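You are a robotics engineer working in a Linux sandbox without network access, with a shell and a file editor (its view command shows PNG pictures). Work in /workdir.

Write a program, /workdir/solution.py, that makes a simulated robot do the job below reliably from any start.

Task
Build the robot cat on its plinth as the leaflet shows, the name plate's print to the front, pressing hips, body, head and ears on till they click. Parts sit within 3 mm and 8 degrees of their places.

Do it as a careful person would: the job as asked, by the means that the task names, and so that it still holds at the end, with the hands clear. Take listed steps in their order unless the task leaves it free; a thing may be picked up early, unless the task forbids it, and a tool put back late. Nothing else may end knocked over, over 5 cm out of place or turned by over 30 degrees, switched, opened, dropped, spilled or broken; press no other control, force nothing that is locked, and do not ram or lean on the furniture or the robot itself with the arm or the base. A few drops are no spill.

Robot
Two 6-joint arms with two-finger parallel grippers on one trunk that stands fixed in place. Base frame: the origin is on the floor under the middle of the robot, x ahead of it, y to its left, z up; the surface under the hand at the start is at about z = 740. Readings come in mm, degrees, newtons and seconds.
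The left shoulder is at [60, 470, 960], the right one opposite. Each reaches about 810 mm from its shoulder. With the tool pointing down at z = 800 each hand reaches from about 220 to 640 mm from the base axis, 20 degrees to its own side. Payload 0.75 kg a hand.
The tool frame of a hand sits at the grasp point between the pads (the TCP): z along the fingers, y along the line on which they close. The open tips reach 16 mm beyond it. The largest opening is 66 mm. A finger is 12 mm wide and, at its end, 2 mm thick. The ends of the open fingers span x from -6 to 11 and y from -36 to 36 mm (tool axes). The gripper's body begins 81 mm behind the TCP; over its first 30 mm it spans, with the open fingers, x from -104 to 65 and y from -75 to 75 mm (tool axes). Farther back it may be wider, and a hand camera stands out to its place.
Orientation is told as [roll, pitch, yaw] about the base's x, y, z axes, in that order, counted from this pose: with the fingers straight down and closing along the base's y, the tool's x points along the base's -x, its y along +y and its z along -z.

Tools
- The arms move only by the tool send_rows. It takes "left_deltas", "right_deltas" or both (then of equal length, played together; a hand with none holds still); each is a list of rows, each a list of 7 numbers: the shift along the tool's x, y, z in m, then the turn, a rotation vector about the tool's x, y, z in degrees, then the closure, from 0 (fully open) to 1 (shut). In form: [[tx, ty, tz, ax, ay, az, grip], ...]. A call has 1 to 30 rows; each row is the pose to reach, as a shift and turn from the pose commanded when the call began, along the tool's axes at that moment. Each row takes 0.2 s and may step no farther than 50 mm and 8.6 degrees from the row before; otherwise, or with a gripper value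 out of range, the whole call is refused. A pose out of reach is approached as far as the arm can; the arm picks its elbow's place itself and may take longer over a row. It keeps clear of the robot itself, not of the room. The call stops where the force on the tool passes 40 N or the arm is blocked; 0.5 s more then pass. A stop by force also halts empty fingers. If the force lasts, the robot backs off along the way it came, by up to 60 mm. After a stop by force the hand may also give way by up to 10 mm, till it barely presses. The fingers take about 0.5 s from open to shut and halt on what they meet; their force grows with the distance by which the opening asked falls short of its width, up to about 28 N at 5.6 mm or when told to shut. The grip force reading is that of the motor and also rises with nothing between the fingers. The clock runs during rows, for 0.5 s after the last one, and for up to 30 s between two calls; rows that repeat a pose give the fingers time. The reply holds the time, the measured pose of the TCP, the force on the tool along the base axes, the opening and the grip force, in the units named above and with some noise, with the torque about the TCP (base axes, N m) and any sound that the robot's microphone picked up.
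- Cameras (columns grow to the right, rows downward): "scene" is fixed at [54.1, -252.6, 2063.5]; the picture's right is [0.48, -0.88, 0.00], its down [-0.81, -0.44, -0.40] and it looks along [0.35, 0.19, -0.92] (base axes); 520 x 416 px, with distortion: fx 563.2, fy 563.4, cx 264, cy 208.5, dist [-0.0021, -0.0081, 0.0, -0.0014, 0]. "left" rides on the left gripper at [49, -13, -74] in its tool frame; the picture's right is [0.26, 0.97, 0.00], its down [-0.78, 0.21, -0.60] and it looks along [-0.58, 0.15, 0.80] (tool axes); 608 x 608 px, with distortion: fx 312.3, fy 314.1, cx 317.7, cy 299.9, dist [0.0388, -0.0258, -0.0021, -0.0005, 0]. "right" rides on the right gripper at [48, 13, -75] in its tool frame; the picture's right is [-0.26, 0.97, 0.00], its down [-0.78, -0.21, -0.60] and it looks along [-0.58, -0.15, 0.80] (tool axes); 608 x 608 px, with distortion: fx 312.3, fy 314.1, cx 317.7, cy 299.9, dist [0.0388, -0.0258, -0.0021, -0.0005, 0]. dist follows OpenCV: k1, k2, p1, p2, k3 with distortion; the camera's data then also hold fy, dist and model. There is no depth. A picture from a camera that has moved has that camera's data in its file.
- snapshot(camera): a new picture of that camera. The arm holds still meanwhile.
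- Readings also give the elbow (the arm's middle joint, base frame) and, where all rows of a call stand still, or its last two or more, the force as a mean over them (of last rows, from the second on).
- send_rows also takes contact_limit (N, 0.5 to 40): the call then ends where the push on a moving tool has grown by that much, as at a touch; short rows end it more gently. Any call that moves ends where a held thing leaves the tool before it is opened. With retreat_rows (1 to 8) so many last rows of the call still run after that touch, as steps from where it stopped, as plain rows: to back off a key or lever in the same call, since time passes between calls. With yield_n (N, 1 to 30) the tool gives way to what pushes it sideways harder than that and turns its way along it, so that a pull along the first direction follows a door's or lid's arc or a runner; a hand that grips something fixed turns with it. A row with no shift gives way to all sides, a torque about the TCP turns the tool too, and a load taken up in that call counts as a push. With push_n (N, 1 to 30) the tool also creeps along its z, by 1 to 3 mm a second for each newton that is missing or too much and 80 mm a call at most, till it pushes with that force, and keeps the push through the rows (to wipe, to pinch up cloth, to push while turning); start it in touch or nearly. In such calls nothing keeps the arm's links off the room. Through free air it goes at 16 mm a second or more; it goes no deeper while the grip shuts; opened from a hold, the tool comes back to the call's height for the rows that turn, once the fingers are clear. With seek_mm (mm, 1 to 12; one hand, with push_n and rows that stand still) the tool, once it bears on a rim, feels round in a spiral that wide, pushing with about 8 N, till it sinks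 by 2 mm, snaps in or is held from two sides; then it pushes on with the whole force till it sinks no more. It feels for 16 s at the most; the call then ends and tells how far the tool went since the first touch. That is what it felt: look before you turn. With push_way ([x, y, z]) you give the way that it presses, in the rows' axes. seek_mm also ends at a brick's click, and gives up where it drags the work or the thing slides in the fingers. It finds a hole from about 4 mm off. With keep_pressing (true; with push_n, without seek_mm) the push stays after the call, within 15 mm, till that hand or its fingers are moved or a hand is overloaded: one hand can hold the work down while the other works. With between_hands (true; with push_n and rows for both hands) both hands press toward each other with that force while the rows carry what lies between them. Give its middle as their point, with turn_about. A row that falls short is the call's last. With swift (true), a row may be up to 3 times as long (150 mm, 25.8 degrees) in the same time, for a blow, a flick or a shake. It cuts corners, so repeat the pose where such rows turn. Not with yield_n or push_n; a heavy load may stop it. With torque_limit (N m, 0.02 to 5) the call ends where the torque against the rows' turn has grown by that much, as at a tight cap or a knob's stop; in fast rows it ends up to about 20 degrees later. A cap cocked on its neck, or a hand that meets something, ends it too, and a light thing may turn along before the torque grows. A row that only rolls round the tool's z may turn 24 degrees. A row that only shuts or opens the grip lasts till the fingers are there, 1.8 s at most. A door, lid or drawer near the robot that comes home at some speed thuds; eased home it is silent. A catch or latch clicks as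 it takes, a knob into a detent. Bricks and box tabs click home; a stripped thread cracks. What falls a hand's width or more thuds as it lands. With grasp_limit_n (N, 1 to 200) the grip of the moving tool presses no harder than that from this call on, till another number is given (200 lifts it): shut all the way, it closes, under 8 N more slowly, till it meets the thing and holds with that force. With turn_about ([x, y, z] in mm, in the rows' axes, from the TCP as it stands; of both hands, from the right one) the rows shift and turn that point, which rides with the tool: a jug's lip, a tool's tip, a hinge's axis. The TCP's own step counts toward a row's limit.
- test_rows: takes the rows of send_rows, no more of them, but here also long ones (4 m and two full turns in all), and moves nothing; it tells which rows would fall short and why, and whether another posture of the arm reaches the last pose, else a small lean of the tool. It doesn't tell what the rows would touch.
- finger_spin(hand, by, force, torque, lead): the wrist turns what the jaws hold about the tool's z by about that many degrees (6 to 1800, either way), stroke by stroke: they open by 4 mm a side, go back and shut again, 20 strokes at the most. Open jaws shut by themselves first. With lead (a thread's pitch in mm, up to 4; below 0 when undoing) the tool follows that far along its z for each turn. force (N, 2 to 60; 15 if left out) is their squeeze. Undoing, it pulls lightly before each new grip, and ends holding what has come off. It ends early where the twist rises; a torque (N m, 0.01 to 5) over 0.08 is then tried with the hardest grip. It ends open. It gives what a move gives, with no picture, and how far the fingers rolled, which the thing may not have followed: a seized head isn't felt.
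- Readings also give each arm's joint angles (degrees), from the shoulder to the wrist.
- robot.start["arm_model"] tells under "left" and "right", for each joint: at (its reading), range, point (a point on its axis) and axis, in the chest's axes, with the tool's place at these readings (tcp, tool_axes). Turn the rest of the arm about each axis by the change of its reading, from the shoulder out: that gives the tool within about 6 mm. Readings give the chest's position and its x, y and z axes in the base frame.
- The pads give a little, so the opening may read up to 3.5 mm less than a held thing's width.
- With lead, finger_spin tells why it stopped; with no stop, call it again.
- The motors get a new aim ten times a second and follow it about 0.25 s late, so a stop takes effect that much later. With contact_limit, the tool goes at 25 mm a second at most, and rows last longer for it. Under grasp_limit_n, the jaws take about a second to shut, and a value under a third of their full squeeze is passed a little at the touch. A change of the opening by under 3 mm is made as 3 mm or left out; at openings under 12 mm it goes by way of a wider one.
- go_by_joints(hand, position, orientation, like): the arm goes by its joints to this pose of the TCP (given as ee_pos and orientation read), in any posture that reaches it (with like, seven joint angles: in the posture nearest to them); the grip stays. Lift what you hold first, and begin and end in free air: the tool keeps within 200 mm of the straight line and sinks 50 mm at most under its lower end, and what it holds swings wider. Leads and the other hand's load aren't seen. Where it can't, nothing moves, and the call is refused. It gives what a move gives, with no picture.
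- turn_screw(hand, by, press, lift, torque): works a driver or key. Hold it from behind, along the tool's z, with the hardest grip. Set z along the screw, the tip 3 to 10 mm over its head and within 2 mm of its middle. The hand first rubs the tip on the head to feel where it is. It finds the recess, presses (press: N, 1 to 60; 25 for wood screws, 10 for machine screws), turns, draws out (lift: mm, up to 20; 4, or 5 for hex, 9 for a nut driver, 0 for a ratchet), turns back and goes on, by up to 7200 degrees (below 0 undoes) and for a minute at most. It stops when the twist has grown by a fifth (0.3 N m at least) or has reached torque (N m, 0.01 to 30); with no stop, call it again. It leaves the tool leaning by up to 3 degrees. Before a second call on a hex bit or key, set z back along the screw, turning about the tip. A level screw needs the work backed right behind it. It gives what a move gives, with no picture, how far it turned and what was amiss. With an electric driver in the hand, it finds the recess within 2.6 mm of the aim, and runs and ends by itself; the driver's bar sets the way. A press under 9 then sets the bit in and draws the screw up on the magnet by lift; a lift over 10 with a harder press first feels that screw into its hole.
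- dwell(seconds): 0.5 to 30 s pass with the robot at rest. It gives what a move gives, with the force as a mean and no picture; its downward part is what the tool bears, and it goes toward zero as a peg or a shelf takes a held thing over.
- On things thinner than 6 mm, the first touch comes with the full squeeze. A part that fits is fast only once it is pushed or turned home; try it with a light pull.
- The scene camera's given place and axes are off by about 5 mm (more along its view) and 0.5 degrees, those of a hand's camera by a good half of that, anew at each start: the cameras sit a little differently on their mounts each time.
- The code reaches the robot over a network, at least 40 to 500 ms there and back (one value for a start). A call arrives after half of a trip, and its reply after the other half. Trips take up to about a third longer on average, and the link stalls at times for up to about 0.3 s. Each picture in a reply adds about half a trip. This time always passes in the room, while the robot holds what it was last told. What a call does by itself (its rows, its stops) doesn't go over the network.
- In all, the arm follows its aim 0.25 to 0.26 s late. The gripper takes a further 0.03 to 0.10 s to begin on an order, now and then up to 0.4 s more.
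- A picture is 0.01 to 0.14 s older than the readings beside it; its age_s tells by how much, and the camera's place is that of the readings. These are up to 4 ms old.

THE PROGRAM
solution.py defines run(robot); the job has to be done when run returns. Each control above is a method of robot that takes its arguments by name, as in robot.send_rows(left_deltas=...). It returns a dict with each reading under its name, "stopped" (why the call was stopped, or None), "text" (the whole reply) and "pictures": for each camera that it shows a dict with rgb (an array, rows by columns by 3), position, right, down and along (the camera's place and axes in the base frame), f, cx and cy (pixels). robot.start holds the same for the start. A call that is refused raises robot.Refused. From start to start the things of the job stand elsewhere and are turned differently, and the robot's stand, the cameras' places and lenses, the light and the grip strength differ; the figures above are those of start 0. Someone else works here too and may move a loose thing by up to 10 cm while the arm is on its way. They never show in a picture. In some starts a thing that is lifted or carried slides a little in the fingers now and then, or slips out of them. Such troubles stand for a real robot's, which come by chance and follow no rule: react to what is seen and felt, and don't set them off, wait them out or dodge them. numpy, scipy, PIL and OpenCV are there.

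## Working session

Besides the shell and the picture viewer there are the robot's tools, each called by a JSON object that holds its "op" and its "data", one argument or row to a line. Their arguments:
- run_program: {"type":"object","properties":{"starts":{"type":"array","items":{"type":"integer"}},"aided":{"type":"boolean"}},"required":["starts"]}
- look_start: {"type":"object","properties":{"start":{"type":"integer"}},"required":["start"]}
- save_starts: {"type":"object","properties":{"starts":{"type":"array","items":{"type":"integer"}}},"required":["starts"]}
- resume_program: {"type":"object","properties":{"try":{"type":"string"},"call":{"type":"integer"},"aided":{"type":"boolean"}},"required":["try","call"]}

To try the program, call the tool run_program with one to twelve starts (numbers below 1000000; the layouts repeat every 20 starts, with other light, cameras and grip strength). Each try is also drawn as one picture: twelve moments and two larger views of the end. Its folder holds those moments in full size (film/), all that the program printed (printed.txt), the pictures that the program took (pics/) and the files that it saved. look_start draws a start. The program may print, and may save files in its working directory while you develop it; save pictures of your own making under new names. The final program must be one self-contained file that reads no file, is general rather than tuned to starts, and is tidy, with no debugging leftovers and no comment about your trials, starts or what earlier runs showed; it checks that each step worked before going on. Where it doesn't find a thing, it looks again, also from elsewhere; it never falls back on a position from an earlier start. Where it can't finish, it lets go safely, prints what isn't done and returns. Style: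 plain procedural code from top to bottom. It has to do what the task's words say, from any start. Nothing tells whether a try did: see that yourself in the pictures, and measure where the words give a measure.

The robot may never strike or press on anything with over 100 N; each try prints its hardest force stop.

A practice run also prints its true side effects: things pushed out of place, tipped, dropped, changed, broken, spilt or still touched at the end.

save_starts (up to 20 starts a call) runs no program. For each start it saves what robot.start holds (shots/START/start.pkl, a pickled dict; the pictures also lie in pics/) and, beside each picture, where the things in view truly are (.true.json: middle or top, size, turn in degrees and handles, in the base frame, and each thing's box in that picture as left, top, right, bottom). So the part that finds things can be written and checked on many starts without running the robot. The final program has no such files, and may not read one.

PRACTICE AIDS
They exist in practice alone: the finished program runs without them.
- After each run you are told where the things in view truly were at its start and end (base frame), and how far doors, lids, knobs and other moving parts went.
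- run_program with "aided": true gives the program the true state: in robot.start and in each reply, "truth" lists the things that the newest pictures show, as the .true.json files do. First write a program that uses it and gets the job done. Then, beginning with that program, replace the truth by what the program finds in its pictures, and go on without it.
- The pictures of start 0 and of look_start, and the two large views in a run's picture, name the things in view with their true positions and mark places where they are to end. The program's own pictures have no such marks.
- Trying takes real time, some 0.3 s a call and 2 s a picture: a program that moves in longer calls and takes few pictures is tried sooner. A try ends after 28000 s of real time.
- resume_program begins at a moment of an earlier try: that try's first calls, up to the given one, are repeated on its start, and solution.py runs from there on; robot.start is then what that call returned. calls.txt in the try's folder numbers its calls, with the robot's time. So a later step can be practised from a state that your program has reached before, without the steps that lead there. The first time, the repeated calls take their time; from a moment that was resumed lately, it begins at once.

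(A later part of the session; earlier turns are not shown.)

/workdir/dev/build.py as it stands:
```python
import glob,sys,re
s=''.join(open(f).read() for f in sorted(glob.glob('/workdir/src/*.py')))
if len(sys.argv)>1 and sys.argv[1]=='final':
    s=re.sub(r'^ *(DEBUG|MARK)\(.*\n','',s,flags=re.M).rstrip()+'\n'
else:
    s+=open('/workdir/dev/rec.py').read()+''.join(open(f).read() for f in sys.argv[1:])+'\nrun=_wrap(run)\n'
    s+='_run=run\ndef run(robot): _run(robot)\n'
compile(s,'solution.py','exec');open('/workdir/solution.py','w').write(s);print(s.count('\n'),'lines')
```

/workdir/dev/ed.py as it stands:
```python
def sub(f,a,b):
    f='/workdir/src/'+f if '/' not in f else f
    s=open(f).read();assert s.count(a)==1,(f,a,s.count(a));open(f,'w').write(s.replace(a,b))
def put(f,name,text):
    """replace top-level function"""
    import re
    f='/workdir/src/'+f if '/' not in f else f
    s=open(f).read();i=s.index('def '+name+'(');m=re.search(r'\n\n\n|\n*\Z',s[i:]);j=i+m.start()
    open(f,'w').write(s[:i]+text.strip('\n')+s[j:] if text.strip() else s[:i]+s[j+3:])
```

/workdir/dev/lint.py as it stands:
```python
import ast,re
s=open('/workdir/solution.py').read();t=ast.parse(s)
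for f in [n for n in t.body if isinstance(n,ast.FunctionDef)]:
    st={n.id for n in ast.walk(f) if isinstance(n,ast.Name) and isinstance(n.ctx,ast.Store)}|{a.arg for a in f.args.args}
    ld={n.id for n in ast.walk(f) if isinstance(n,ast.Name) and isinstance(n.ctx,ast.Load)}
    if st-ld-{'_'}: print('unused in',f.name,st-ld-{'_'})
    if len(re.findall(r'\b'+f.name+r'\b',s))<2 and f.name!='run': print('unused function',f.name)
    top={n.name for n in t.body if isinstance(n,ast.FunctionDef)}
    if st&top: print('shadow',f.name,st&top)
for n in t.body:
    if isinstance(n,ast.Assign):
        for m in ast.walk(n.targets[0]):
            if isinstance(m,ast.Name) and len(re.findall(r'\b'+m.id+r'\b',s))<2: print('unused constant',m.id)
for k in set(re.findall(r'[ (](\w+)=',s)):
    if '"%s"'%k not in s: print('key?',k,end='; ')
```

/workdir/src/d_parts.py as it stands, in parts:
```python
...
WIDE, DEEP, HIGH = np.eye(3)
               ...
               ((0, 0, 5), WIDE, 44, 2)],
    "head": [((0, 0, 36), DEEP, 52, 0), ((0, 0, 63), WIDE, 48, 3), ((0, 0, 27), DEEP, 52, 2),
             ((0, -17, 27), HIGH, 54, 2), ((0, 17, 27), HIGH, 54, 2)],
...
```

```bash
cd /workdir && python - <<'EOF'
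exec(open('dev/ed.py').read())
sub('d_parts.py','((0, 0, 63), WIDE, 48, 3)','((0, 0, 63), WIDE, 48, 10)')
EOF
python dev/build.py final && python dev/lint.py; diff solution.py /tmp/solution_018.py; cp solution.py /tmp/solution_019.py
```

```text
1966 lines
key? size; key? pace; key? repeat; key? orientation; key? indexing; key? without; key? roll; key? borderMode; key? key; key? like; key? spread; key? push; key? reach; key? margin; key? by_plinth; key? marks; key? axis; key? default; key? keepdims; key? point; key? most; key? within; key? camera; key? inward; 323c323
<     "head": [((0, 0, 36), DEEP, 52, 0), ((0, 0, 63), WIDE, 48, 10), ((0, 0, 27), DEEP, 52, 2),
---
>     "head": [((0, 0, 36), DEEP, 52, 0), ((0, 0, 63), WIDE, 48, 3), ((0, 0, 27), DEEP, 52, 2),
```

{"op": "run_program", "data": {
  "starts": [1010,1011,1012,1013,1014,1015,1016,1017,1018,1019]
}}

```text
start 1010: the program ran to its end; ended at 859 s after 492 calls; force stops 0; side effects: none; picture: runs/019_start1010/film.png
truly, at the start (base frame, mm): weighted plinth middle [583.0, -81.0, 781.0], turned -101.0 degrees; robot boot middle [434.0, 77.0, 751.0], turned -104.0 degrees; ribbed leg middle [573.0, 114.0, 753.0], turned -65.0 degrees; robot arm middle [511.0, 78.0, 768.0], turned 79.0 degrees; robot boot middle [416.0, -107.0, 751.0], turned -128.0 degrees; ribbed leg middle [470.0, -196.0, 753.0], turned -119.0 degrees; robot arm middle [573.0, -281.0, 768.0], turned -123.0 degrees; cat tail middle [397.0, -344.0, 774.0], turned -75.0 degrees; bell collar middle [636.0, -416.0, 745.0], turned -44.0 degrees; name plate middle [381.0, 238.0, 749.0], turned -74.0 degrees; hip block middle [661.0, 78.0, 758.0], turned -79.0 degrees; robot body middle [548.0, 232.0,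 783.0], turned -81.0 degrees; cat head middle [683.0, -309.0, 771.0], turned -118.0 degrees; cat ear middle [438.0, 169.0, 757.0], turned -110.0 degrees; cat ear middle [408.0, -281.0, 757.0], turned -110.0 degrees
truly, at the end (base frame, mm): weighted plinth middle [401.0, -4.0, 781.0], turned -92.0 degrees; robot boot middle [400.0, 19.0, 773.0], turned -92.0 degrees; ribbed leg middle [410.0, 18.0, 797.0], turned -91.0 degrees; robot arm middle [410.0, 40.0, 862.0], turned 88.0 degrees; robot boot middle [398.0, -26.0, 773.0], turned -92.0 degrees; ribbed leg middle [409.0, -26.0, 797.0], turned -91.0 degrees; robot arm middle [408.0, -48.0, 862.0], turned -91.0 degrees; cat tail middle [452.0, -5.0, 852.0], turned -91.0 degrees; bell collar middle [405.0, -4.0, 899.0], turned -91.0 degrees; name plate middle [352.0, -3.0, 771.0], turned -91.0 degrees; hip block middle [424.0, -4.0, 828.0], turned -91.0 degrees; robot body middle [409.0, -4.0, 875.0], turned -91.0 degrees; cat head middle [409.0, -4.0, 936.0], turned -91.0 degrees; cat ear middle [410.0, 16.0, 976.0], turned -91.0 degrees; cat ear middle [409.0, -24.0, 975.0], turned -91.0 degrees
Setback: the body is not where it was
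The cat is built.

start 1011: the program ran to its end; ended at 799 s after 471 calls; force stops 0; side effects: none; picture: runs/019_start1011/film.png
truly, at the start (base frame, mm): weighted plinth middle [570.0, -75.0, 781.0], turned -77.0 degrees; robot boot middle [505.0, 77.0, 751.0], turned -65.0 degrees; ribbed leg middle [572.0, 94.0, 753.0], turned -77.0 degrees; robot arm middle [544.0, 144.0, 768.0], turned 73.0 degrees; robot boot middle [441.0, -239.0, 751.0], turned -74.0 degrees; ribbed leg middle [502.0, -195.0, 753.0], turned -88.0 degrees; robot arm middle [584.0, -301.0, 768.0], turned -111.0 degrees; cat tail middle [533.0, -359.0, 774.0], turned -72.0 degrees; bell collar middle [559.0, -415.0, 745.0], turned -100.0 degrees; name plate middle [430.0, 134.0, 749.0], turned -69.0 degrees; hip block middle [656.0, 89.0, 758.0], turned -83.0 degrees; robot body middle [608.0, 237.0, 783.0], turned -111.0 degrees; cat head middle [717.0, -304.0, 771.0], turned -60.0 degrees; cat ear middle [370.0, 65.0, 757.0], turned -112.0 degrees; cat ear middle [374.0, -236.0, 757.0], turned -58.0 degrees
truly, at the end (base frame, mm): weighted plinth middle [392.0, -1.0, 781.0], turned -90.0 degrees; robot boot middle [389.0, 21.0, 773.0], turned -90.0 degrees; ribbed leg middle [400.0, 21.0, 797.0], turned -73.0 degrees; robot arm middle [400.0, 43.0, 862.0], turned 89.0 degrees; robot boot middle [389.0, -23.0, 773.0], turned -90.0 degrees; ribbed leg middle [399.0, -23.0, 797.0], turned -62.0 degrees; robot arm middle [399.0, -45.0, 862.0], turned -91.0 degrees; cat tail middle [443.0, -2.0, 852.0], turned -90.0 degrees; bell collar middle [396.0, -1.0, 899.0], turned -90.0 degrees; name plate middle [343.0, -1.0, 771.0], turned -91.0 degrees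; hip block middle [415.0, -1.0, 828.0], turned -91.0 degrees; robot body middle [400.0, -1.0, 875.0], turned -91.0 degrees; cat head middle [400.0, -1.0, 936.0], turned -90.0 degrees; cat ear middle [400.0, 19.0, 975.0], turned -90.0 degrees; cat ear middle [400.0, -21.0, 975.0], turned -91.0 degrees
The cat is built.

start 1012: the program ran to its end; ended at 1155 s after 622 calls; force stops 0; side effects: none; picture: runs/019_start1012/film.png
truly, at the start (base frame, mm): weighted plinth middle [620.0, -99.0, 781.0], turned -113.0 degrees; robot boot middle [413.0, 22.0, 751.0], turned -61.0 degrees; ribbed leg middle [530.0, 31.0, 753.0], turned -65.0 degrees; robot arm middle [440.0, 86.0, 768.0], turned 62.0 degrees; robot boot middle [455.0, -237.0, 751.0], turned -61.0 degrees; ribbed leg middle [456.0, -105.0, 753.0], turned -53.0 degrees; robot arm middle [520.0, -305.0, 768.0], turned -96.0 degrees; cat tail middle [438.0, -388.0, 774.0], turned -34.0 degrees; bell collar middle [657.0, -427.0, 745.0], turned -62.0 degrees; name plate middle [478.0, 211.0, 749.0], turned -112.0 degrees; hip block middle [663.0, 140.0, 758.0], turned -86.0 degrees; robot body middle [596.0, 260.0, 783.0], turned -96.0 degrees; cat head middle [663.0, -304.0, 771.0], turned -68.0 degrees; cat ear middle [427.0, 175.0, 757.0], turned -89.0 degrees; cat ear middle [389.0, -291.0, 757.0], turned -102.0 degrees
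truly, at the end (base frame, mm): weighted plinth middle [384.0, 0.0, 781.0], turned -90.0 degrees; robot boot middle [381.0, 21.0, 773.0], turned -90.0 degrees; ribbed leg middle [391.0, 22.0, 797.0], turned -77.0 degrees; robot arm middle [392.0, 44.0, 862.0], turned 90.0 degrees; robot boot middle [382.0, -22.0, 773.0], turned -90.0 degrees; ribbed leg middle [392.0, -23.0, 797.0], turned -47.0 degrees; robot arm middle [392.0, -45.0, 862.0], turned -90.0 degrees; cat tail middle [435.0, 0.0, 852.0], turned -89.0 degrees; bell collar middle [387.0, 0.0, 899.0], turned -90.0 degrees; name plate middle [334.0, -1.0, 771.0], turned -90.0 degrees; hip block middle [407.0, 0.0, 828.0], turned -89.0 degrees; robot body middle [392.0, 0.0, 875.0], turned -90.0 degrees; cat head middle [392.0, 0.0, 936.0], turned -90.0 degrees; cat ear middle [392.0, 20.0, 976.0], turned -90.0 degrees; cat ear middle [392.0, -20.0, 975.0], turned -90.0 degrees
Setback: the ear has been moved
Setback: the hips has slid in the fingers
Setback: the body has slipped out of the fingers
The cat is built.

start 1013: the program ran to its end; ended at 906 s after 528 calls; force stops 0; side effects: none; picture: runs/019_start1013/film.png
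truly, at the start (base frame, mm): weighted plinth middle [536.0, -87.0, 781.0], turned -86.0 degrees; robot boot middle [370.0, -64.0, 751.0], turned -88.0 degrees; ribbed leg middle [444.0, 24.0, 753.0], turned -83.0 degrees; robot arm middle [513.0, 94.0, 768.0], turned 74.0 degrees; robot boot middle [494.0, -227.0, 751.0], turned -116.0 degrees; ribbed leg middle [575.0, -221.0, 753.0], turned -66.0 degrees; robot arm middle [565.0, -271.0, 768.0], turned -83.0 degrees; cat tail middle [404.0, -333.0, 774.0], turned -57.0 degrees; bell collar middle [573.0, -403.0, 745.0], turned -49.0 degrees; name plate middle [391.0, 166.0, 749.0], turned -87.0 degrees; hip block middle [636.0, 160.0, 758.0], turned -86.0 degrees; robot body middle [557.0, 214.0, 783.0], turned -90.0 degrees; cat head middle [678.0, -276.0, 771.0], turned -118.0 degrees; cat ear middle [488.0, 30.0, 757.0], turned -93.0 degrees; cat ear middle [426.0, -225.0, 757.0], turned -114.0 degrees
truly, at the end (base frame, mm): weighted plinth middle [381.0, 2.0, 781.0], turned -90.0 degrees; robot boot middle [379.0, -20.0, 773.0], turned -90.0 degrees; ribbed leg middle [389.0, 24.0, 797.0], turned -95.0 degrees; robot arm middle [389.0, 46.0, 862.0], turned 90.0 degrees; robot boot middle [379.0, 23.0, 773.0], turned -90.0 degrees; ribbed leg middle [390.0, -21.0, 797.0], turned -44.0 degrees; robot arm middle [389.0, -43.0, 862.0], turned -90.0 degrees; cat tail middle [432.0, 2.0, 852.0], turned -90.0 degrees; bell collar middle [385.0, 1.0, 899.0], turned -90.0 degrees; name plate middle [332.0, 1.0, 771.0], turned -90.0 degrees; hip block middle [404.0, 1.0, 828.0], turned -90.0 degrees; robot body middle [389.0, 2.0, 875.0], turned -90.0 degrees; cat head middle [389.0, 2.0, 936.0], turned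 -90.0 degrees; cat ear middle [389.0, 21.0, 975.0], turned -91.0 degrees; cat ear middle [389.0, -19.0, 975.0], turned -90.0 degrees
Setback: the body is not where it was
The cat is built.

start 1014: the program ran to its end; ended at 868 s after 504 calls; force stops 0; side effects: none; picture: runs/019_start1014/film.png
truly, at the start (base frame, mm): weighted plinth middle [617.0, -91.0, 781.0], turned -72.0 degrees; robot boot middle [448.0, 57.0, 751.0], turned -125.0 degrees; ribbed leg middle [569.0, 89.0, 753.0], turned -90.0 degrees; robot arm middle [552.0, 181.0, 768.0], turned 94.0 degrees; robot boot middle [348.0, -127.0, 751.0], turned -92.0 degrees; ribbed leg middle [467.0, -159.0, 753.0], turned -108.0 degrees; robot arm middle [488.0, -201.0, 768.0], turned -86.0 degrees; cat tail middle [459.0, -387.0, 774.0], turned -86.0 degrees; bell collar middle [564.0, -334.0, 745.0], turned -106.0 degrees; name plate middle [554.0, 274.0, 749.0], turned -77.0 degrees; hip block middle [654.0, 73.0, 758.0], turned -68.0 degrees; robot body middle [647.0, 281.0, 783.0], turned -96.0 degrees; cat head middle [665.0, -293.0, 771.0], turned -102.0 degrees; cat ear middle [509.0, 102.0, 757.0], turned -87.0 degrees; cat ear middle [410.0, -327.0, 757.0], turned -98.0 degrees
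truly, at the end (base frame, mm): weighted plinth middle [380.0, 3.0, 781.0], turned -91.0 degrees; robot boot middle [378.0, 25.0, 773.0], turned -91.0 degrees; ribbed leg middle [389.0, 25.0, 797.0], turned -107.0 degrees; robot arm middle [388.0, 47.0, 862.0], turned 89.0 degrees; robot boot middle [378.0, -19.0, 773.0], turned -91.0 degrees; ribbed leg middle [387.0, -20.0, 797.0], turned -134.0 degrees; robot arm middle [387.0, -41.0, 862.0], turned -91.0 degrees; cat tail middle [431.0, 2.0, 852.0], turned -91.0 degrees; bell collar middle [385.0, 3.0, 899.0], turned -90.0 degrees; name plate middle [331.0, 3.0, 771.0], turned -91.0 degrees; hip block middle [403.0, 3.0, 828.0], turned -91.0 degrees; robot body middle [388.0, 3.0, 875.0], turned -91.0 degrees; cat head middle [388.0, 3.0, 936.0], turned -91.0 degrees; cat ear middle [389.0, 23.0, 976.0], turned -91.0 degrees; cat ear middle [388.0, -17.0, 975.0], turned -91.0 degrees
The cat is built.

start 1015: the program ran to its end; ended at 1074 s after 543 calls; force stops 0; side effects: none; picture: runs/019_start1015/film.png
truly, at the start (base frame, mm): weighted plinth middle [564.0, -72.0, 781.0], turned -75.0 degrees; robot boot middle [407.0, -21.0, 751.0], turned -133.0 degrees; ribbed leg middle [525.0, 81.0, 753.0], turned -66.0 degrees; robot arm middle [518.0, 146.0, 768.0], turned 60.0 degrees; robot boot middle [442.0, -212.0, 751.0], turned -117.0 degrees; ribbed leg middle [523.0, -267.0, 753.0], turned -96.0 degrees; robot arm middle [571.0, -311.0, 768.0], turned -68.0 degrees; cat tail middle [403.0, -398.0, 774.0], turned -93.0 degrees; bell collar middle [633.0, -427.0, 745.0], turned -96.0 degrees; name plate middle [396.0, 217.0, 749.0], turned -96.0 degrees; hip block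 middle [642.0, 74.0, 758.0], turned -85.0 degrees; robot body middle [580.0, 262.0, 783.0], turned -121.0 degrees; cat head middle [650.0, -238.0, 771.0], turned -63.0 degrees; cat ear middle [512.0, 200.0, 757.0], turned -98.0 degrees; cat ear middle [446.0, -332.0, 757.0], turned -116.0 degrees
truly, at the end (base frame, mm): weighted plinth middle [387.0, 0.0, 781.0], turned -91.0 degrees; robot boot middle [384.0, -23.0, 773.0], turned -91.0 degrees; ribbed leg middle [395.0, 21.0, 797.0], turned -78.0 degrees; robot arm middle [395.0, 44.0, 862.0], turned 89.0 degrees; robot boot middle [385.0, 21.0, 773.0], turned -91.0 degrees; ribbed leg middle [394.0, -23.0, 797.0], turned -60.0 degrees; robot arm middle [394.0, -45.0, 862.0], turned -91.0 degrees; cat tail middle [438.0, -1.0, 852.0], turned -90.0 degrees; bell collar middle [391.0, 0.0, 899.0], turned -91.0 degrees; name plate middle [337.0, 1.0, 771.0], turned -91.0 degrees; hip block middle [410.0, -1.0, 828.0], turned -91.0 degrees; robot body middle [395.0, -1.0, 875.0], turned -91.0 degrees; cat head middle [395.0, -1.0, 936.0], turned -91.0 degrees; cat ear middle [395.0, 19.0, 976.0], turned -91.0 degrees; cat ear middle [394.0, -21.0, 975.0], turned -91.0 degrees
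Setback: the collar has been moved
The cat is built.

start 1016: the program ran to its end; ended at 734 s after 452 calls; force stops 0; side effects: none; picture: runs/019_start1016/film.png
truly, at the start (base frame, mm): weighted plinth middle [538.0, -104.0, 781.0], turned -69.0 degrees; robot boot middle [482.0, 68.0, 751.0], turned -102.0 degrees; ribbed leg middle [567.0, 81.0, 753.0], turned -105.0 degrees; robot arm middle [582.0, 188.0, 768.0], turned 82.0 degrees; robot boot middle [362.0, -170.0, 751.0], turned -78.0 degrees; ribbed leg middle [660.0, -262.0, 753.0], turned -116.0 degrees; robot arm middle [636.0, -310.0, 768.0], turned -90.0 degrees; cat tail middle [423.0, -340.0, 774.0], turned -66.0 degrees; bell collar middle [566.0, -352.0, 745.0], turned -44.0 degrees; hip block middle [661.0, 62.0, 758.0], turned -94.0 degrees; robot body middle [573.0, 283.0, 783.0], turned -72.0 degrees; cat head middle [739.0, -269.0, 771.0], turned -92.0 degrees; cat ear middle [500.0, 153.0, 757.0], turned -89.0 degrees; cat ear middle [613.0, -259.0, 757.0], turned -89.0 degrees
truly, at the end (base frame, mm): weighted plinth middle [389.0, 1.0, 781.0], turned -90.0 degrees; robot boot middle [387.0, 23.0, 773.0], turned -90.0 degrees; ribbed leg middle [397.0, 23.0, 797.0], turned -129.0 degrees; robot arm middle [397.0, 46.0, 862.0], turned 90.0 degrees; robot boot middle [387.0, -21.0, 773.0], turned -90.0 degrees; ribbed leg middle [397.0, -21.0, 797.0], turned 61.0 degrees; robot arm middle [397.0, -43.0, 862.0], turned -90.0 degrees; cat tail middle [441.0, 1.0, 852.0], turned -91.0 degrees; bell collar middle [393.0, 1.0, 899.0], turned -90.0 degrees; name plate middle [340.0, 1.0, 771.0], turned -90.0 degrees; hip block middle [412.0, 1.0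, 828.0], turned -90.0 degrees; robot body middle [397.0, 1.0, 875.0], turned -90.0 degrees; cat head middle [397.0, 1.0, 936.0], turned -90.0 degrees; cat ear middle [397.0, 21.0, 976.0], turned -91.0 degrees; cat ear middle [397.0, -19.0, 975.0], turned -90.0 degrees
The cat is built.

start 1017: the program ran to its end; ended at 768 s after 456 calls; force stops 0; side effects: none; picture: runs/019_start1017/film.png
truly, at the start (base frame, mm): weighted plinth middle [553.0, -66.0, 781.0], turned -112.0 degrees; robot boot middle [381.0, -58.0, 751.0], turned -121.0 degrees; ribbed leg middle [566.0, 89.0, 753.0], turned -127.0 degrees; robot arm middle [479.0, 93.0, 768.0], turned 118.0 degrees; robot boot middle [469.0, -241.0, 751.0], turned -110.0 degrees; ribbed leg middle [530.0, -248.0, 753.0], turned -93.0 degrees; robot arm middle [578.0, -283.0, 768.0], turned -92.0 degrees; cat tail middle [483.0, -324.0, 774.0], turned -79.0 degrees; bell collar middle [647.0, -398.0, 745.0], turned -99.0 degrees; name plate middle [533.0, 171.0, 749.0], turned -63.0 degrees; hip block middle [667.0, 126.0, 758.0], turned -88.0 degrees; robot body middle [620.0, 227.0, 783.0], turned -98.0 degrees; cat head middle [649.0, -269.0, 771.0], turned -121.0 degrees; cat ear middle [371.0, 121.0, 757.0], turned -95.0 degrees; cat ear middle [555.0, -360.0, 757.0], turned -123.0 degrees
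truly, at the end (base frame, mm): weighted plinth middle [386.0, -4.0, 781.0], turned -90.0 degrees; robot boot middle [384.0, -26.0, 773.0], turned -90.0 degrees; ribbed leg middle [394.0, 19.0, 797.0], turned -134.0 degrees; robot arm middle [394.0, 41.0, 862.0], turned 90.0 degrees; robot boot middle [384.0, 18.0, 773.0], turned -89.0 degrees; ribbed leg middle [395.0, -26.0, 797.0], turned -58.0 degrees; robot arm middle [394.0, -48.0, 862.0], turned -90.0 degrees; cat tail middle [438.0, -4.0, 852.0], turned -90.0 degrees; bell collar middle [390.0, -3.0, 899.0], turned -90.0 degrees; name plate middle [337.0, -4.0, 771.0], turned -90.0 degrees; hip block middle [409.0, -4.0, 828.0], turned -90.0 degrees; robot body middle [394.0, -3.0, 875.0], turned -90.0 degrees; cat head middle [394.0, -4.0, 936.0], turned -90.0 degrees; cat ear middle [394.0, 16.0, 976.0], turned -90.0 degrees; cat ear middle [394.0, -24.0, 975.0], turned -90.0 degrees
The cat is built.

start 1018: the program ran to its end; ended at 855 s after 545 calls; force stops 0; side effects: none; picture: runs/019_start1018/film.png
truly, at the start (base frame, mm): weighted plinth middle [617.0, -66.0, 781.0], turned -82.0 degrees; robot boot middle [494.0, -41.0, 751.0], turned -67.0 degrees; ribbed leg middle [547.0, 89.0, 753.0], turned -86.0 degrees; robot arm middle [496.0, 86.0, 768.0], turned 57.0 degrees; robot boot middle [431.0, -240.0, 751.0], turned -53.0 degrees; ribbed leg middle [576.0, -251.0, 753.0], turned -77.0 degrees; robot arm middle [429.0, -174.0, 768.0], turned -115.0 degrees; cat tail middle [488.0, -372.0, 774.0], turned -83.0 degrees; bell collar middle [588.0, -360.0, 745.0], turned -104.0 degrees; name plate middle [367.0, 147.0, 749.0], turned -122.0 degrees; hip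 block middle [656.0, 100.0, 758.0], turned -89.0 degrees; robot body middle [598.0, 238.0, 783.0], turned -102.0 degrees; cat head middle [659.0, -258.0, 771.0], turned -101.0 degrees; cat ear middle [460.0, 143.0, 757.0], turned -81.0 degrees; cat ear middle [518.0, -230.0, 757.0], turned -74.0 degrees
truly, at the end (base frame, mm): weighted plinth middle [395.0, -2.0, 781.0], turned -90.0 degrees; robot boot middle [392.0, -24.0, 773.0], turned -90.0 degrees; ribbed leg middle [403.0, 20.0, 797.0], turned -104.0 degrees; robot arm middle [403.0, 42.0, 862.0], turned 89.0 degrees; robot boot middle [393.0, 20.0, 773.0], turned -90.0 degrees; ribbed leg middle [403.0, -25.0, 797.0], turned -48.0 degrees; robot arm middle [403.0, -47.0, 862.0], turned -90.0 degrees; cat tail middle [446.0, -2.0, 852.0], turned -90.0 degrees; bell collar middle [399.0, -2.0, 899.0], turned -90.0 degrees; name plate middle [346.0, -2.0, 771.0], turned -91.0 degrees; hip block middle [418.0, -2.0, 828.0], turned -91.0 degrees; robot body middle [403.0, -2.0, 875.0], turned -91.0 degrees; cat head middle [403.0, -2.0, 936.0], turned -90.0 degrees; cat ear middle [403.0, 18.0, 976.0], turned -90.0 degrees; cat ear middle [403.0, -22.0, 975.0], turned -90.0 degrees
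Setback: the plinth is not where it was
Setback: the head has slipped out of the fingers
The cat is built.

start 1019: the program ran to its end; ended at 821 s after 454 calls; force stops 0; side effects: none; picture: runs/019_start1019/film.png
truly, at the start (base frame, mm): weighted plinth middle [577.0, -92.0, 781.0], turned -117.0 degrees; robot boot middle [453.0, 51.0, 751.0], turned -94.0 degrees; ribbed leg middle [545.0, 67.0, 753.0], turned -106.0 degrees; robot arm middle [483.0, 105.0, 768.0], turned 92.0 degrees; robot boot middle [426.0, -119.0, 751.0], turned -62.0 degrees; ribbed leg middle [541.0, -240.0, 753.0], turned -83.0 degrees; robot arm middle [596.0, -313.0, 768.0], turned -76.0 degrees; cat tail middle [496.0, -354.0, 774.0], turned -45.0 degrees; bell collar middle [612.0, -383.0, 745.0], turned -99.0 degrees; name plate middle [590.0, 221.0, 749.0], turned -66.0 degrees; hip block middle [645.0, 93.0, 758.0], turned -100.0 degrees; robot body middle [687.0, 234.0, 783.0], turned -89.0 degrees; cat head middle [723.0, -243.0, 771.0], turned -71.0 degrees; cat ear middle [415.0, 165.0, 757.0], turned -83.0 degrees; cat ear middle [401.0, -202.0, 757.0], turned -84.0 degrees
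truly, at the end (base frame, mm): weighted plinth middle [400.0, -6.0, 781.0], turned -91.0 degrees; robot boot middle [399.0, 17.0, 773.0], turned -91.0 degrees; ribbed leg middle [408.0, 16.0, 797.0], turned -116.0 degrees; robot arm middle [408.0, 39.0, 862.0], turned 89.0 degrees; robot boot middle [397.0, -28.0, 773.0], turned -91.0 degrees; ribbed leg middle [408.0, -28.0, 797.0], turned -57.0 degrees; robot arm middle [407.0, -50.0, 862.0], turned -91.0 degrees; cat tail middle [452.0, -7.0, 852.0], turned -91.0 degrees; bell collar middle [404.0, -6.0, 899.0], turned -91.0 degrees; name plate middle [351.0, -5.0, 771.0], turned -91.0 degrees; hip block middle [423.0, -6.0, 828.0], turned -91.0 degrees; robot body middle [408.0, -6.0, 875.0], turned -91.0 degrees; cat head middle [408.0, -6.0, 936.0], turned -91.0 degrees; cat ear middle [408.0, 14.0, 976.0], turned -91.0 degrees; cat ear middle [407.0, -26.0, 975.0], turned -91.0 degrees
The cat is built.
```

View /workdir/runs/019_start1018/film.png

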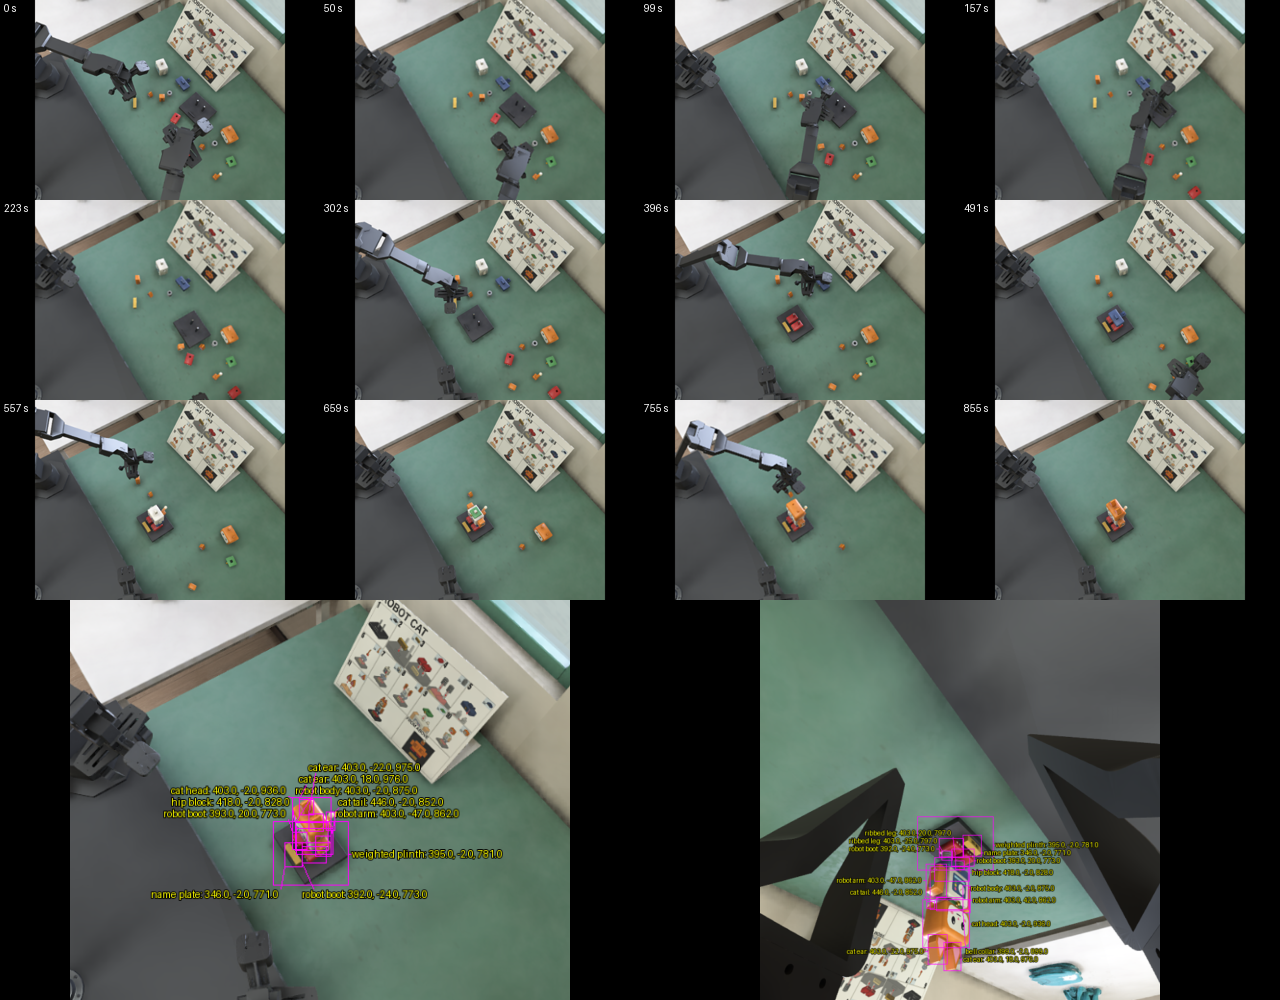

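View /workdir/runs/019_start1012/film.png

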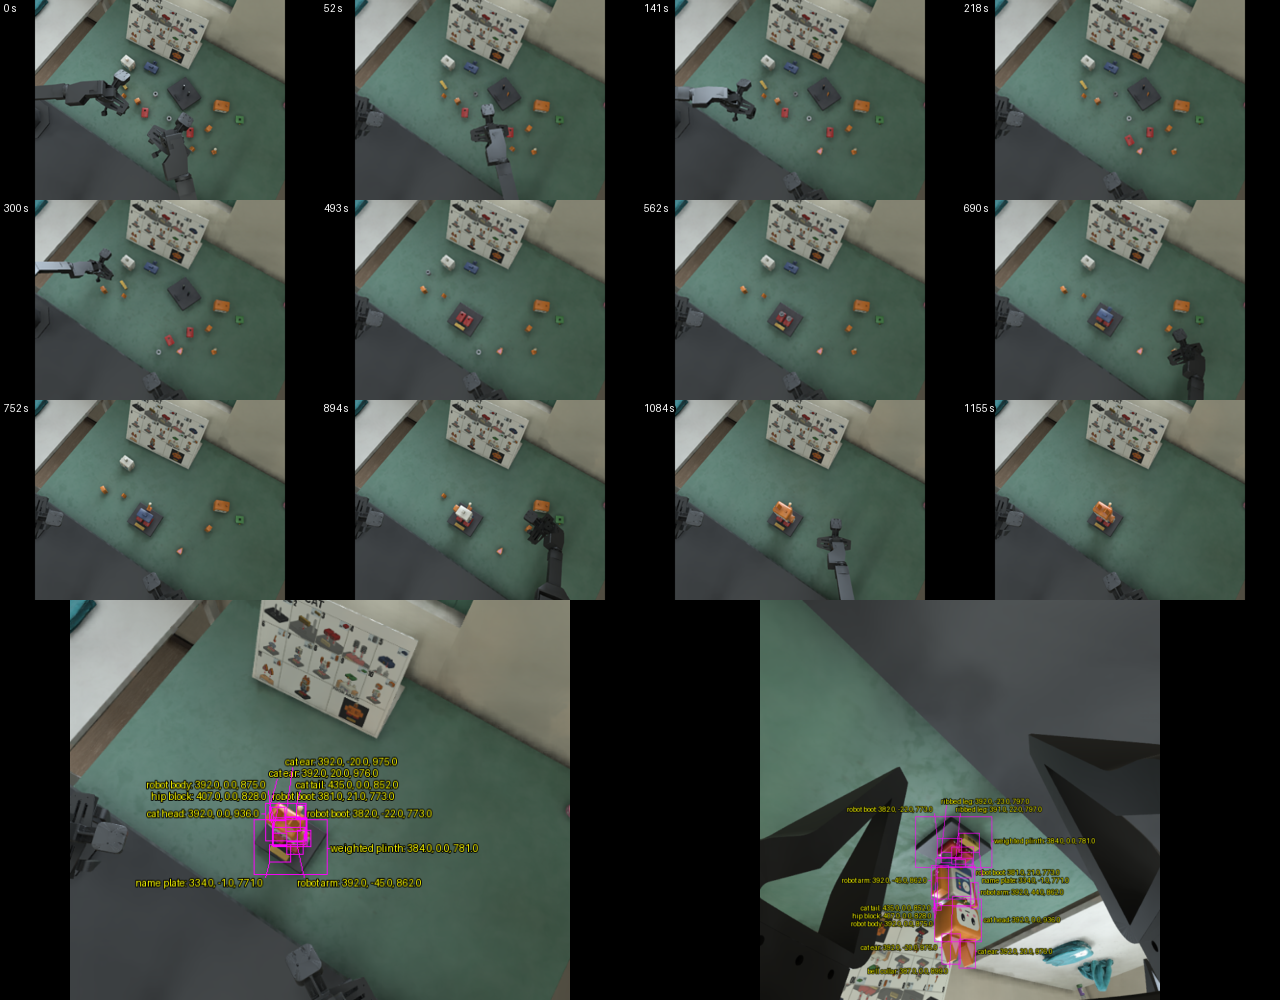

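```bash
cd /workdir && ls runs/019_start1018 && ls runs/019_start1018/pics | wc -l && ls runs/019_start1018/pics | head -8 && cat dev/pics.py && head -c 1500 runs/019_start1018/calls.txt && cat runs/019_start1018/printed.txt
```

```text
calls.txt
film
film.png
pics
printed.txt
solution.py
294
000_left.json
000_left.png
000_right.json
000_right.png
000_scene.json
000_scene.png
006_scene.json
006_scene.png
exec(open('/workdir/dev/lib.py').read())
ims=[];size=480
for a in sys.argv[1:]:
    if a.startswith('size='): size=int(a[5:]);continue
    if 'start' in a: R=Run(a);continue
    k,*kind=a.rstrip('!').split(':');ims.append(pic(R,int(k),kind[0] if kind else None,size,edges=not a.endswith('!')))
sheet(ims,n=min(len(ims),1920//size))
1 0.8 s go_by_joints
2 3.8 s send_rows
3 4.6 s go_by_joints
4 7.6 s send_rows
5 7.8 s snapshot
6 13.1 s send_rows
7 13.3 s snapshot
8 16.0 s send_rows
9 16.2 s snapshot
10 18.9 s send_rows
11 19.1 s snapshot
12 22.0 s send_rows
13 22.2 s snapshot
14 27.0 s send_rows
15 27.3 s snapshot
16 31.0 s send_rows
17 31.2 s snapshot
18 34.3 s send_rows
19 34.5 s snapshot
20 39.0 s send_rows
21 39.3 s snapshot
22 43.6 s send_rows
23 47.2 s send_rows
24 47.5 s snapshot
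25 49.9 s send_rows
26 50.2 s snapshot
27 53.2 s send_rows
28 53.5 s snapshot
29 56.4 s send_rows
30 56.6 s snapshot
31 61.3 s send_rows
32 61.6 s snapshot
33 63.9 s send_rows
34 64.1 s snapshot
35 69.0 s send_rows
36 69.3 s snapshot
37 74.3 s send_rows
38 94.4 s send_rows
39 98.4 s send_rows
40 98.7 s snapshot
41 99.0 s snapshot
42 99.9 s send_rows
43 100.9 s send_rows
44 102.8 s send_rows
45 104.7 s send_rows
46 106.4 s send_rows
47 106.7 s snapshot
48 111.2 s send_rows
49 111.5 s snapshot
50 112.9 s send_rows
51 114.1 s send_rows
52 115.5 s send_rows
53 116.8 s send_rows
54 118.2 s send_rows
55 118.5 s snapshot
56 124.7 s send_rows
57 126.1 s send_rows
58 130.1 s send_rows
59 130.4 s snapshot
60 130.8 s snapshot
61 132.7 s send_rows
62 134.1 s send_rows
63 135.8 s send_rows
64 136.1 s snapshot
65 140.4 s send_rows
66 140.7 s snapshot
67 142.1 s send_rows
68 143.3 s send_rows
69 144.6 s send_rows
70 146.0 s send_rows
71 147.6 s send_rows
72 147.8 s snapshot
73 151.4 s send_rows
74 152.7 s send_rows
75 157.2 s send_rows
7Setback: the plinth is not where it was
Setback: the head has slipped out of the fingers
The cat is built.
```

```bash
cd /workdir && cat dev/raw.py; sed -n 74,125p runs/019_start1018/calls.txt | tr '\n' ';'; ls runs/019_start1018/pics | grep png | sed -n 25,55p | tr '\n' ' '; echo; awk '$2>600 && $2<720' runs/019_start1018/calls.txt | tr '\n' ';'; echo; awk '$2>720 && $2<800' runs/019_start1012/calls.txt | tr '\n' ';'
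```

```text
exec(open('/workdir/dev/lib.py').read())
ims=[];size=380
for a in sys.argv[1:]:
    if a.startswith('size='): size=int(a[5:]);continue
    if 'start' in a: R=Run(a);continue
    im=cv2.resize(cv2.imread(R.files[int(a)]),(size,size),interpolation=cv2.INTER_AREA)
    if 'scene' not in R.files[int(a)]: im=im[::-1,::-1].copy()
    cv2.putText(im,a,(3,14),0,0.5,(0,255,255),1);ims.append(im)
sheet(ims,n=min(len(ims),1920//size))
74 152.7 s send_rows;75 157.2 s send_rows;76 157.4 s snapshot;77 157.7 s snapshot;78 159.2 s send_rows;79 161.0 s send_rows;80 161.9 s send_rows;81 162.9 s send_rows;82 163.8 s send_rows;83 164.8 s send_rows;84 166.2 s send_rows;85 168.7 s send_rows;86 170.1 s send_rows;87 171.4 s send_rows;88 173.4 s send_rows;89 173.7 s snapshot;90 175.4 s send_rows;91 180.6 s send_rows;92 181.3 s send_rows;93 181.6 s snapshot;94 181.9 s snapshot;95 183.3 s send_rows;96 184.1 s go_by_joints;97 184.8 s go_by_joints;98 188.9 s send_rows;99 189.1 s snapshot;100 190.6 s send_rows;101 192.6 s send_rows;102 192.8 s snapshot;103 195.8 s send_rows;104 196.0 s snapshot;105 199.5 s send_rows;106 199.8 s snapshot;107 202.5 s send_rows;108 202.8 s snapshot;109 206.5 s send_rows;110 208.0 s send_rows;111 210.7 s send_rows;112 210.9 s snapshot;113 215.0 s send_rows;114 215.3 s snapshot;115 217.8 s send_rows;116 218.0 s snapshot;117 220.3 s send_rows;118 220.6 s snapshot;119 223.4 s send_rows;120 223.6 s snapshot;121 227.7 s send_rows;122 231.1 s send_rows;123 231.4 s snapshot;124 231.7 s snapshot;125 233.4 s send_rows;075_scene.png 076_left.png 080_left.png 083_left.png 089_left.png 095_scene.png 096_right.png 109_right.png 114_scene.png 115_right.png 120_scene.png 123_left.png 125_left.png 128_left.png 130_left.png 135_right.png 137_right.png 139_right.png 141_right.png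 144_right.png 147_scene.png 148_right.png 152_right.png 154_right.png 161_right.png 164_scene.png 165_right.png 173_right.png 177_scene.png 178_right.png 186_right.png 
384 601.7 s send_rows;385 603.1 s send_rows;386 604.5 s send_rows;387 605.8 s send_rows;388 606.1 s snapshot;389 607.6 s send_rows;390 612.2 s send_rows;391 612.5 s snapshot;392 612.8 s snapshot;393 614.6 s send_rows;394 616.0 s send_rows;395 617.7 s send_rows;396 618.0 s snapshot;397 622.3 s send_rows;398 622.6 s snapshot;399 623.4 s send_rows;400 624.4 s send_rows;401 625.1 s send_rows;402 626.7 s send_rows;403 628.4 s send_rows;404 629.8 s send_rows;405 631.1 s send_rows;406 632.5 s send_rows;407 632.8 s snapshot;408 634.3 s send_rows;409 638.7 s send_rows;410 639.0 s snapshot;411 639.3 s snapshot;412 641.1 s send_rows;413 642.0 s send_rows;414 643.4 s send_rows;415 645.2 s send_rows;416 645.5 s snapshot;417 647.8 s send_rows;418 648.6 s go_by_joints;419 649.9 s send_rows;420 651.3 s send_rows;421 652.6 s send_rows;422 653.4 s go_by_joints;423 654.2 s go_by_joints;424 658.4 s send_rows;425 658.7 s snapshot;426 660.1 s send_rows;427 662.1 s send_rows;428 662.4 s snapshot;429 665.2 s send_rows;430 665.5 s snapshot;431 669.0 s send_rows;432 669.2 s snapshot;433 672.0 s send_rows;434 672.2 s snapshot;435 675.9 s send_rows;436 677.5 s send_rows;437 680.1 s send_rows;438 680.3 s snapshot;439 684.6 s send_rows;440 684.9 s snapshot;441 687.1 s send_rows;442 687.4 s snapshot;443 689.6 s send_rows;444 690.0 s snapshot;445 692.7 s send_rows;446 693.0 s snapshot;447 697.7 s send_rows;448 698.0 s snapshot;449 702.5 s send_rows;450 702.7 s snapshot;451 707.6 s send_rows;452 707.8 s snapshot;453 712.0 s send_rows;454 716.2 s send_rows;455 716.4 s snapshot;456 716.7 s snapshot;457 718.3 s send_rows;458 719.3 s send_rows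;
389 723.5 s send_rows;390 725.9 s send_rows;391 730.7 s send_rows;392 731.1 s snapshot;393 731.7 s snapshot;394 733.2 s send_rows;395 735.3 s send_rows;396 736.9 s send_rows;397 739.5 s send_rows;398 740.4 s go_by_joints;399 741.9 s send_rows;400 743.9 s send_rows;401 745.4 s send_rows;402 746.4 s go_by_joints;403 751.0 s send_rows;404 751.9 s go_by_joints;405 752.4 s snapshot;406 754.9 s send_rows;407 757.0 s send_rows;408 757.5 s snapshot;409 760.6 s send_rows;410 761.0 s snapshot;411 764.8 s send_rows;412 765.2 s snapshot;413 768.2 s send_rows;414 768.6 s snapshot;415 772.3 s send_rows;416 773.9 s send_rows;417 776.7 s send_rows;418 777.1 s snapshot;419 781.5 s send_rows;420 781.9 s snapshot;421 784.6 s send_rows;422 785.0 s snapshot;423 787.4 s send_rows;424 787.8 s snapshot;425 790.7 s send_rows;426 791.2 s snapshot;427 797.1 s send_rows;
```

```bash
cd /workdir && python - <<'EOF'
import cv2,numpy as np,glob,os
def sheet(run,names,out,n=3,size=520):
    ims=[]
    for a in names:
        im=cv2.imread(f'runs/{run}/pics/{a}')
        if 'scene' in a: im=np.vstack([im,np.zeros((104,520,3),np.uint8)])
        else: im=im[::-1,::-1].copy()
        im=cv2.resize(im,(size,size),interpolation=cv2.INTER_AREA)
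        cv2.putText(im,a,(3,14),0,0.5,(0,255,255),1);ims.append(im)
    while len(ims)%n: ims.append(0*ims[0])
    cv2.imwrite(out,np.vstack([np.hstack(ims[i:i+n]) for i in range(0,len(ims),n)]))
sheet('019_start1018',['095_scene.png','096_right.png','109_right.png','114_scene.png','115_right.png','120_scene.png'],'view/p1018a.png')
def by_call(run):
    snaps=[int(l.split()[0]) for l in open(f'runs/{run}/calls.txt') if 'snapshot' in l]
    fs=sorted((os.path.basename(f) for f in glob.glob(f'runs/{run}/pics/*.png') if not os.path.basename(f).startswith('000')),key=lambda f:int(f.split('_')[0]))
    print(len(snaps),len(fs)); return dict(zip(snaps,fs))
m=by_call('019_start1018'); sheet('019_start1018',[m[k] for k in (410,411,416,425,455,456)],'view/p1018b.png')
m=by_call('019_start1012'); sheet('019_start1012',[m[k] for k in (392,393,405)],'view/p1012a.png')
EOF
```

```text
144 144
179 179
```

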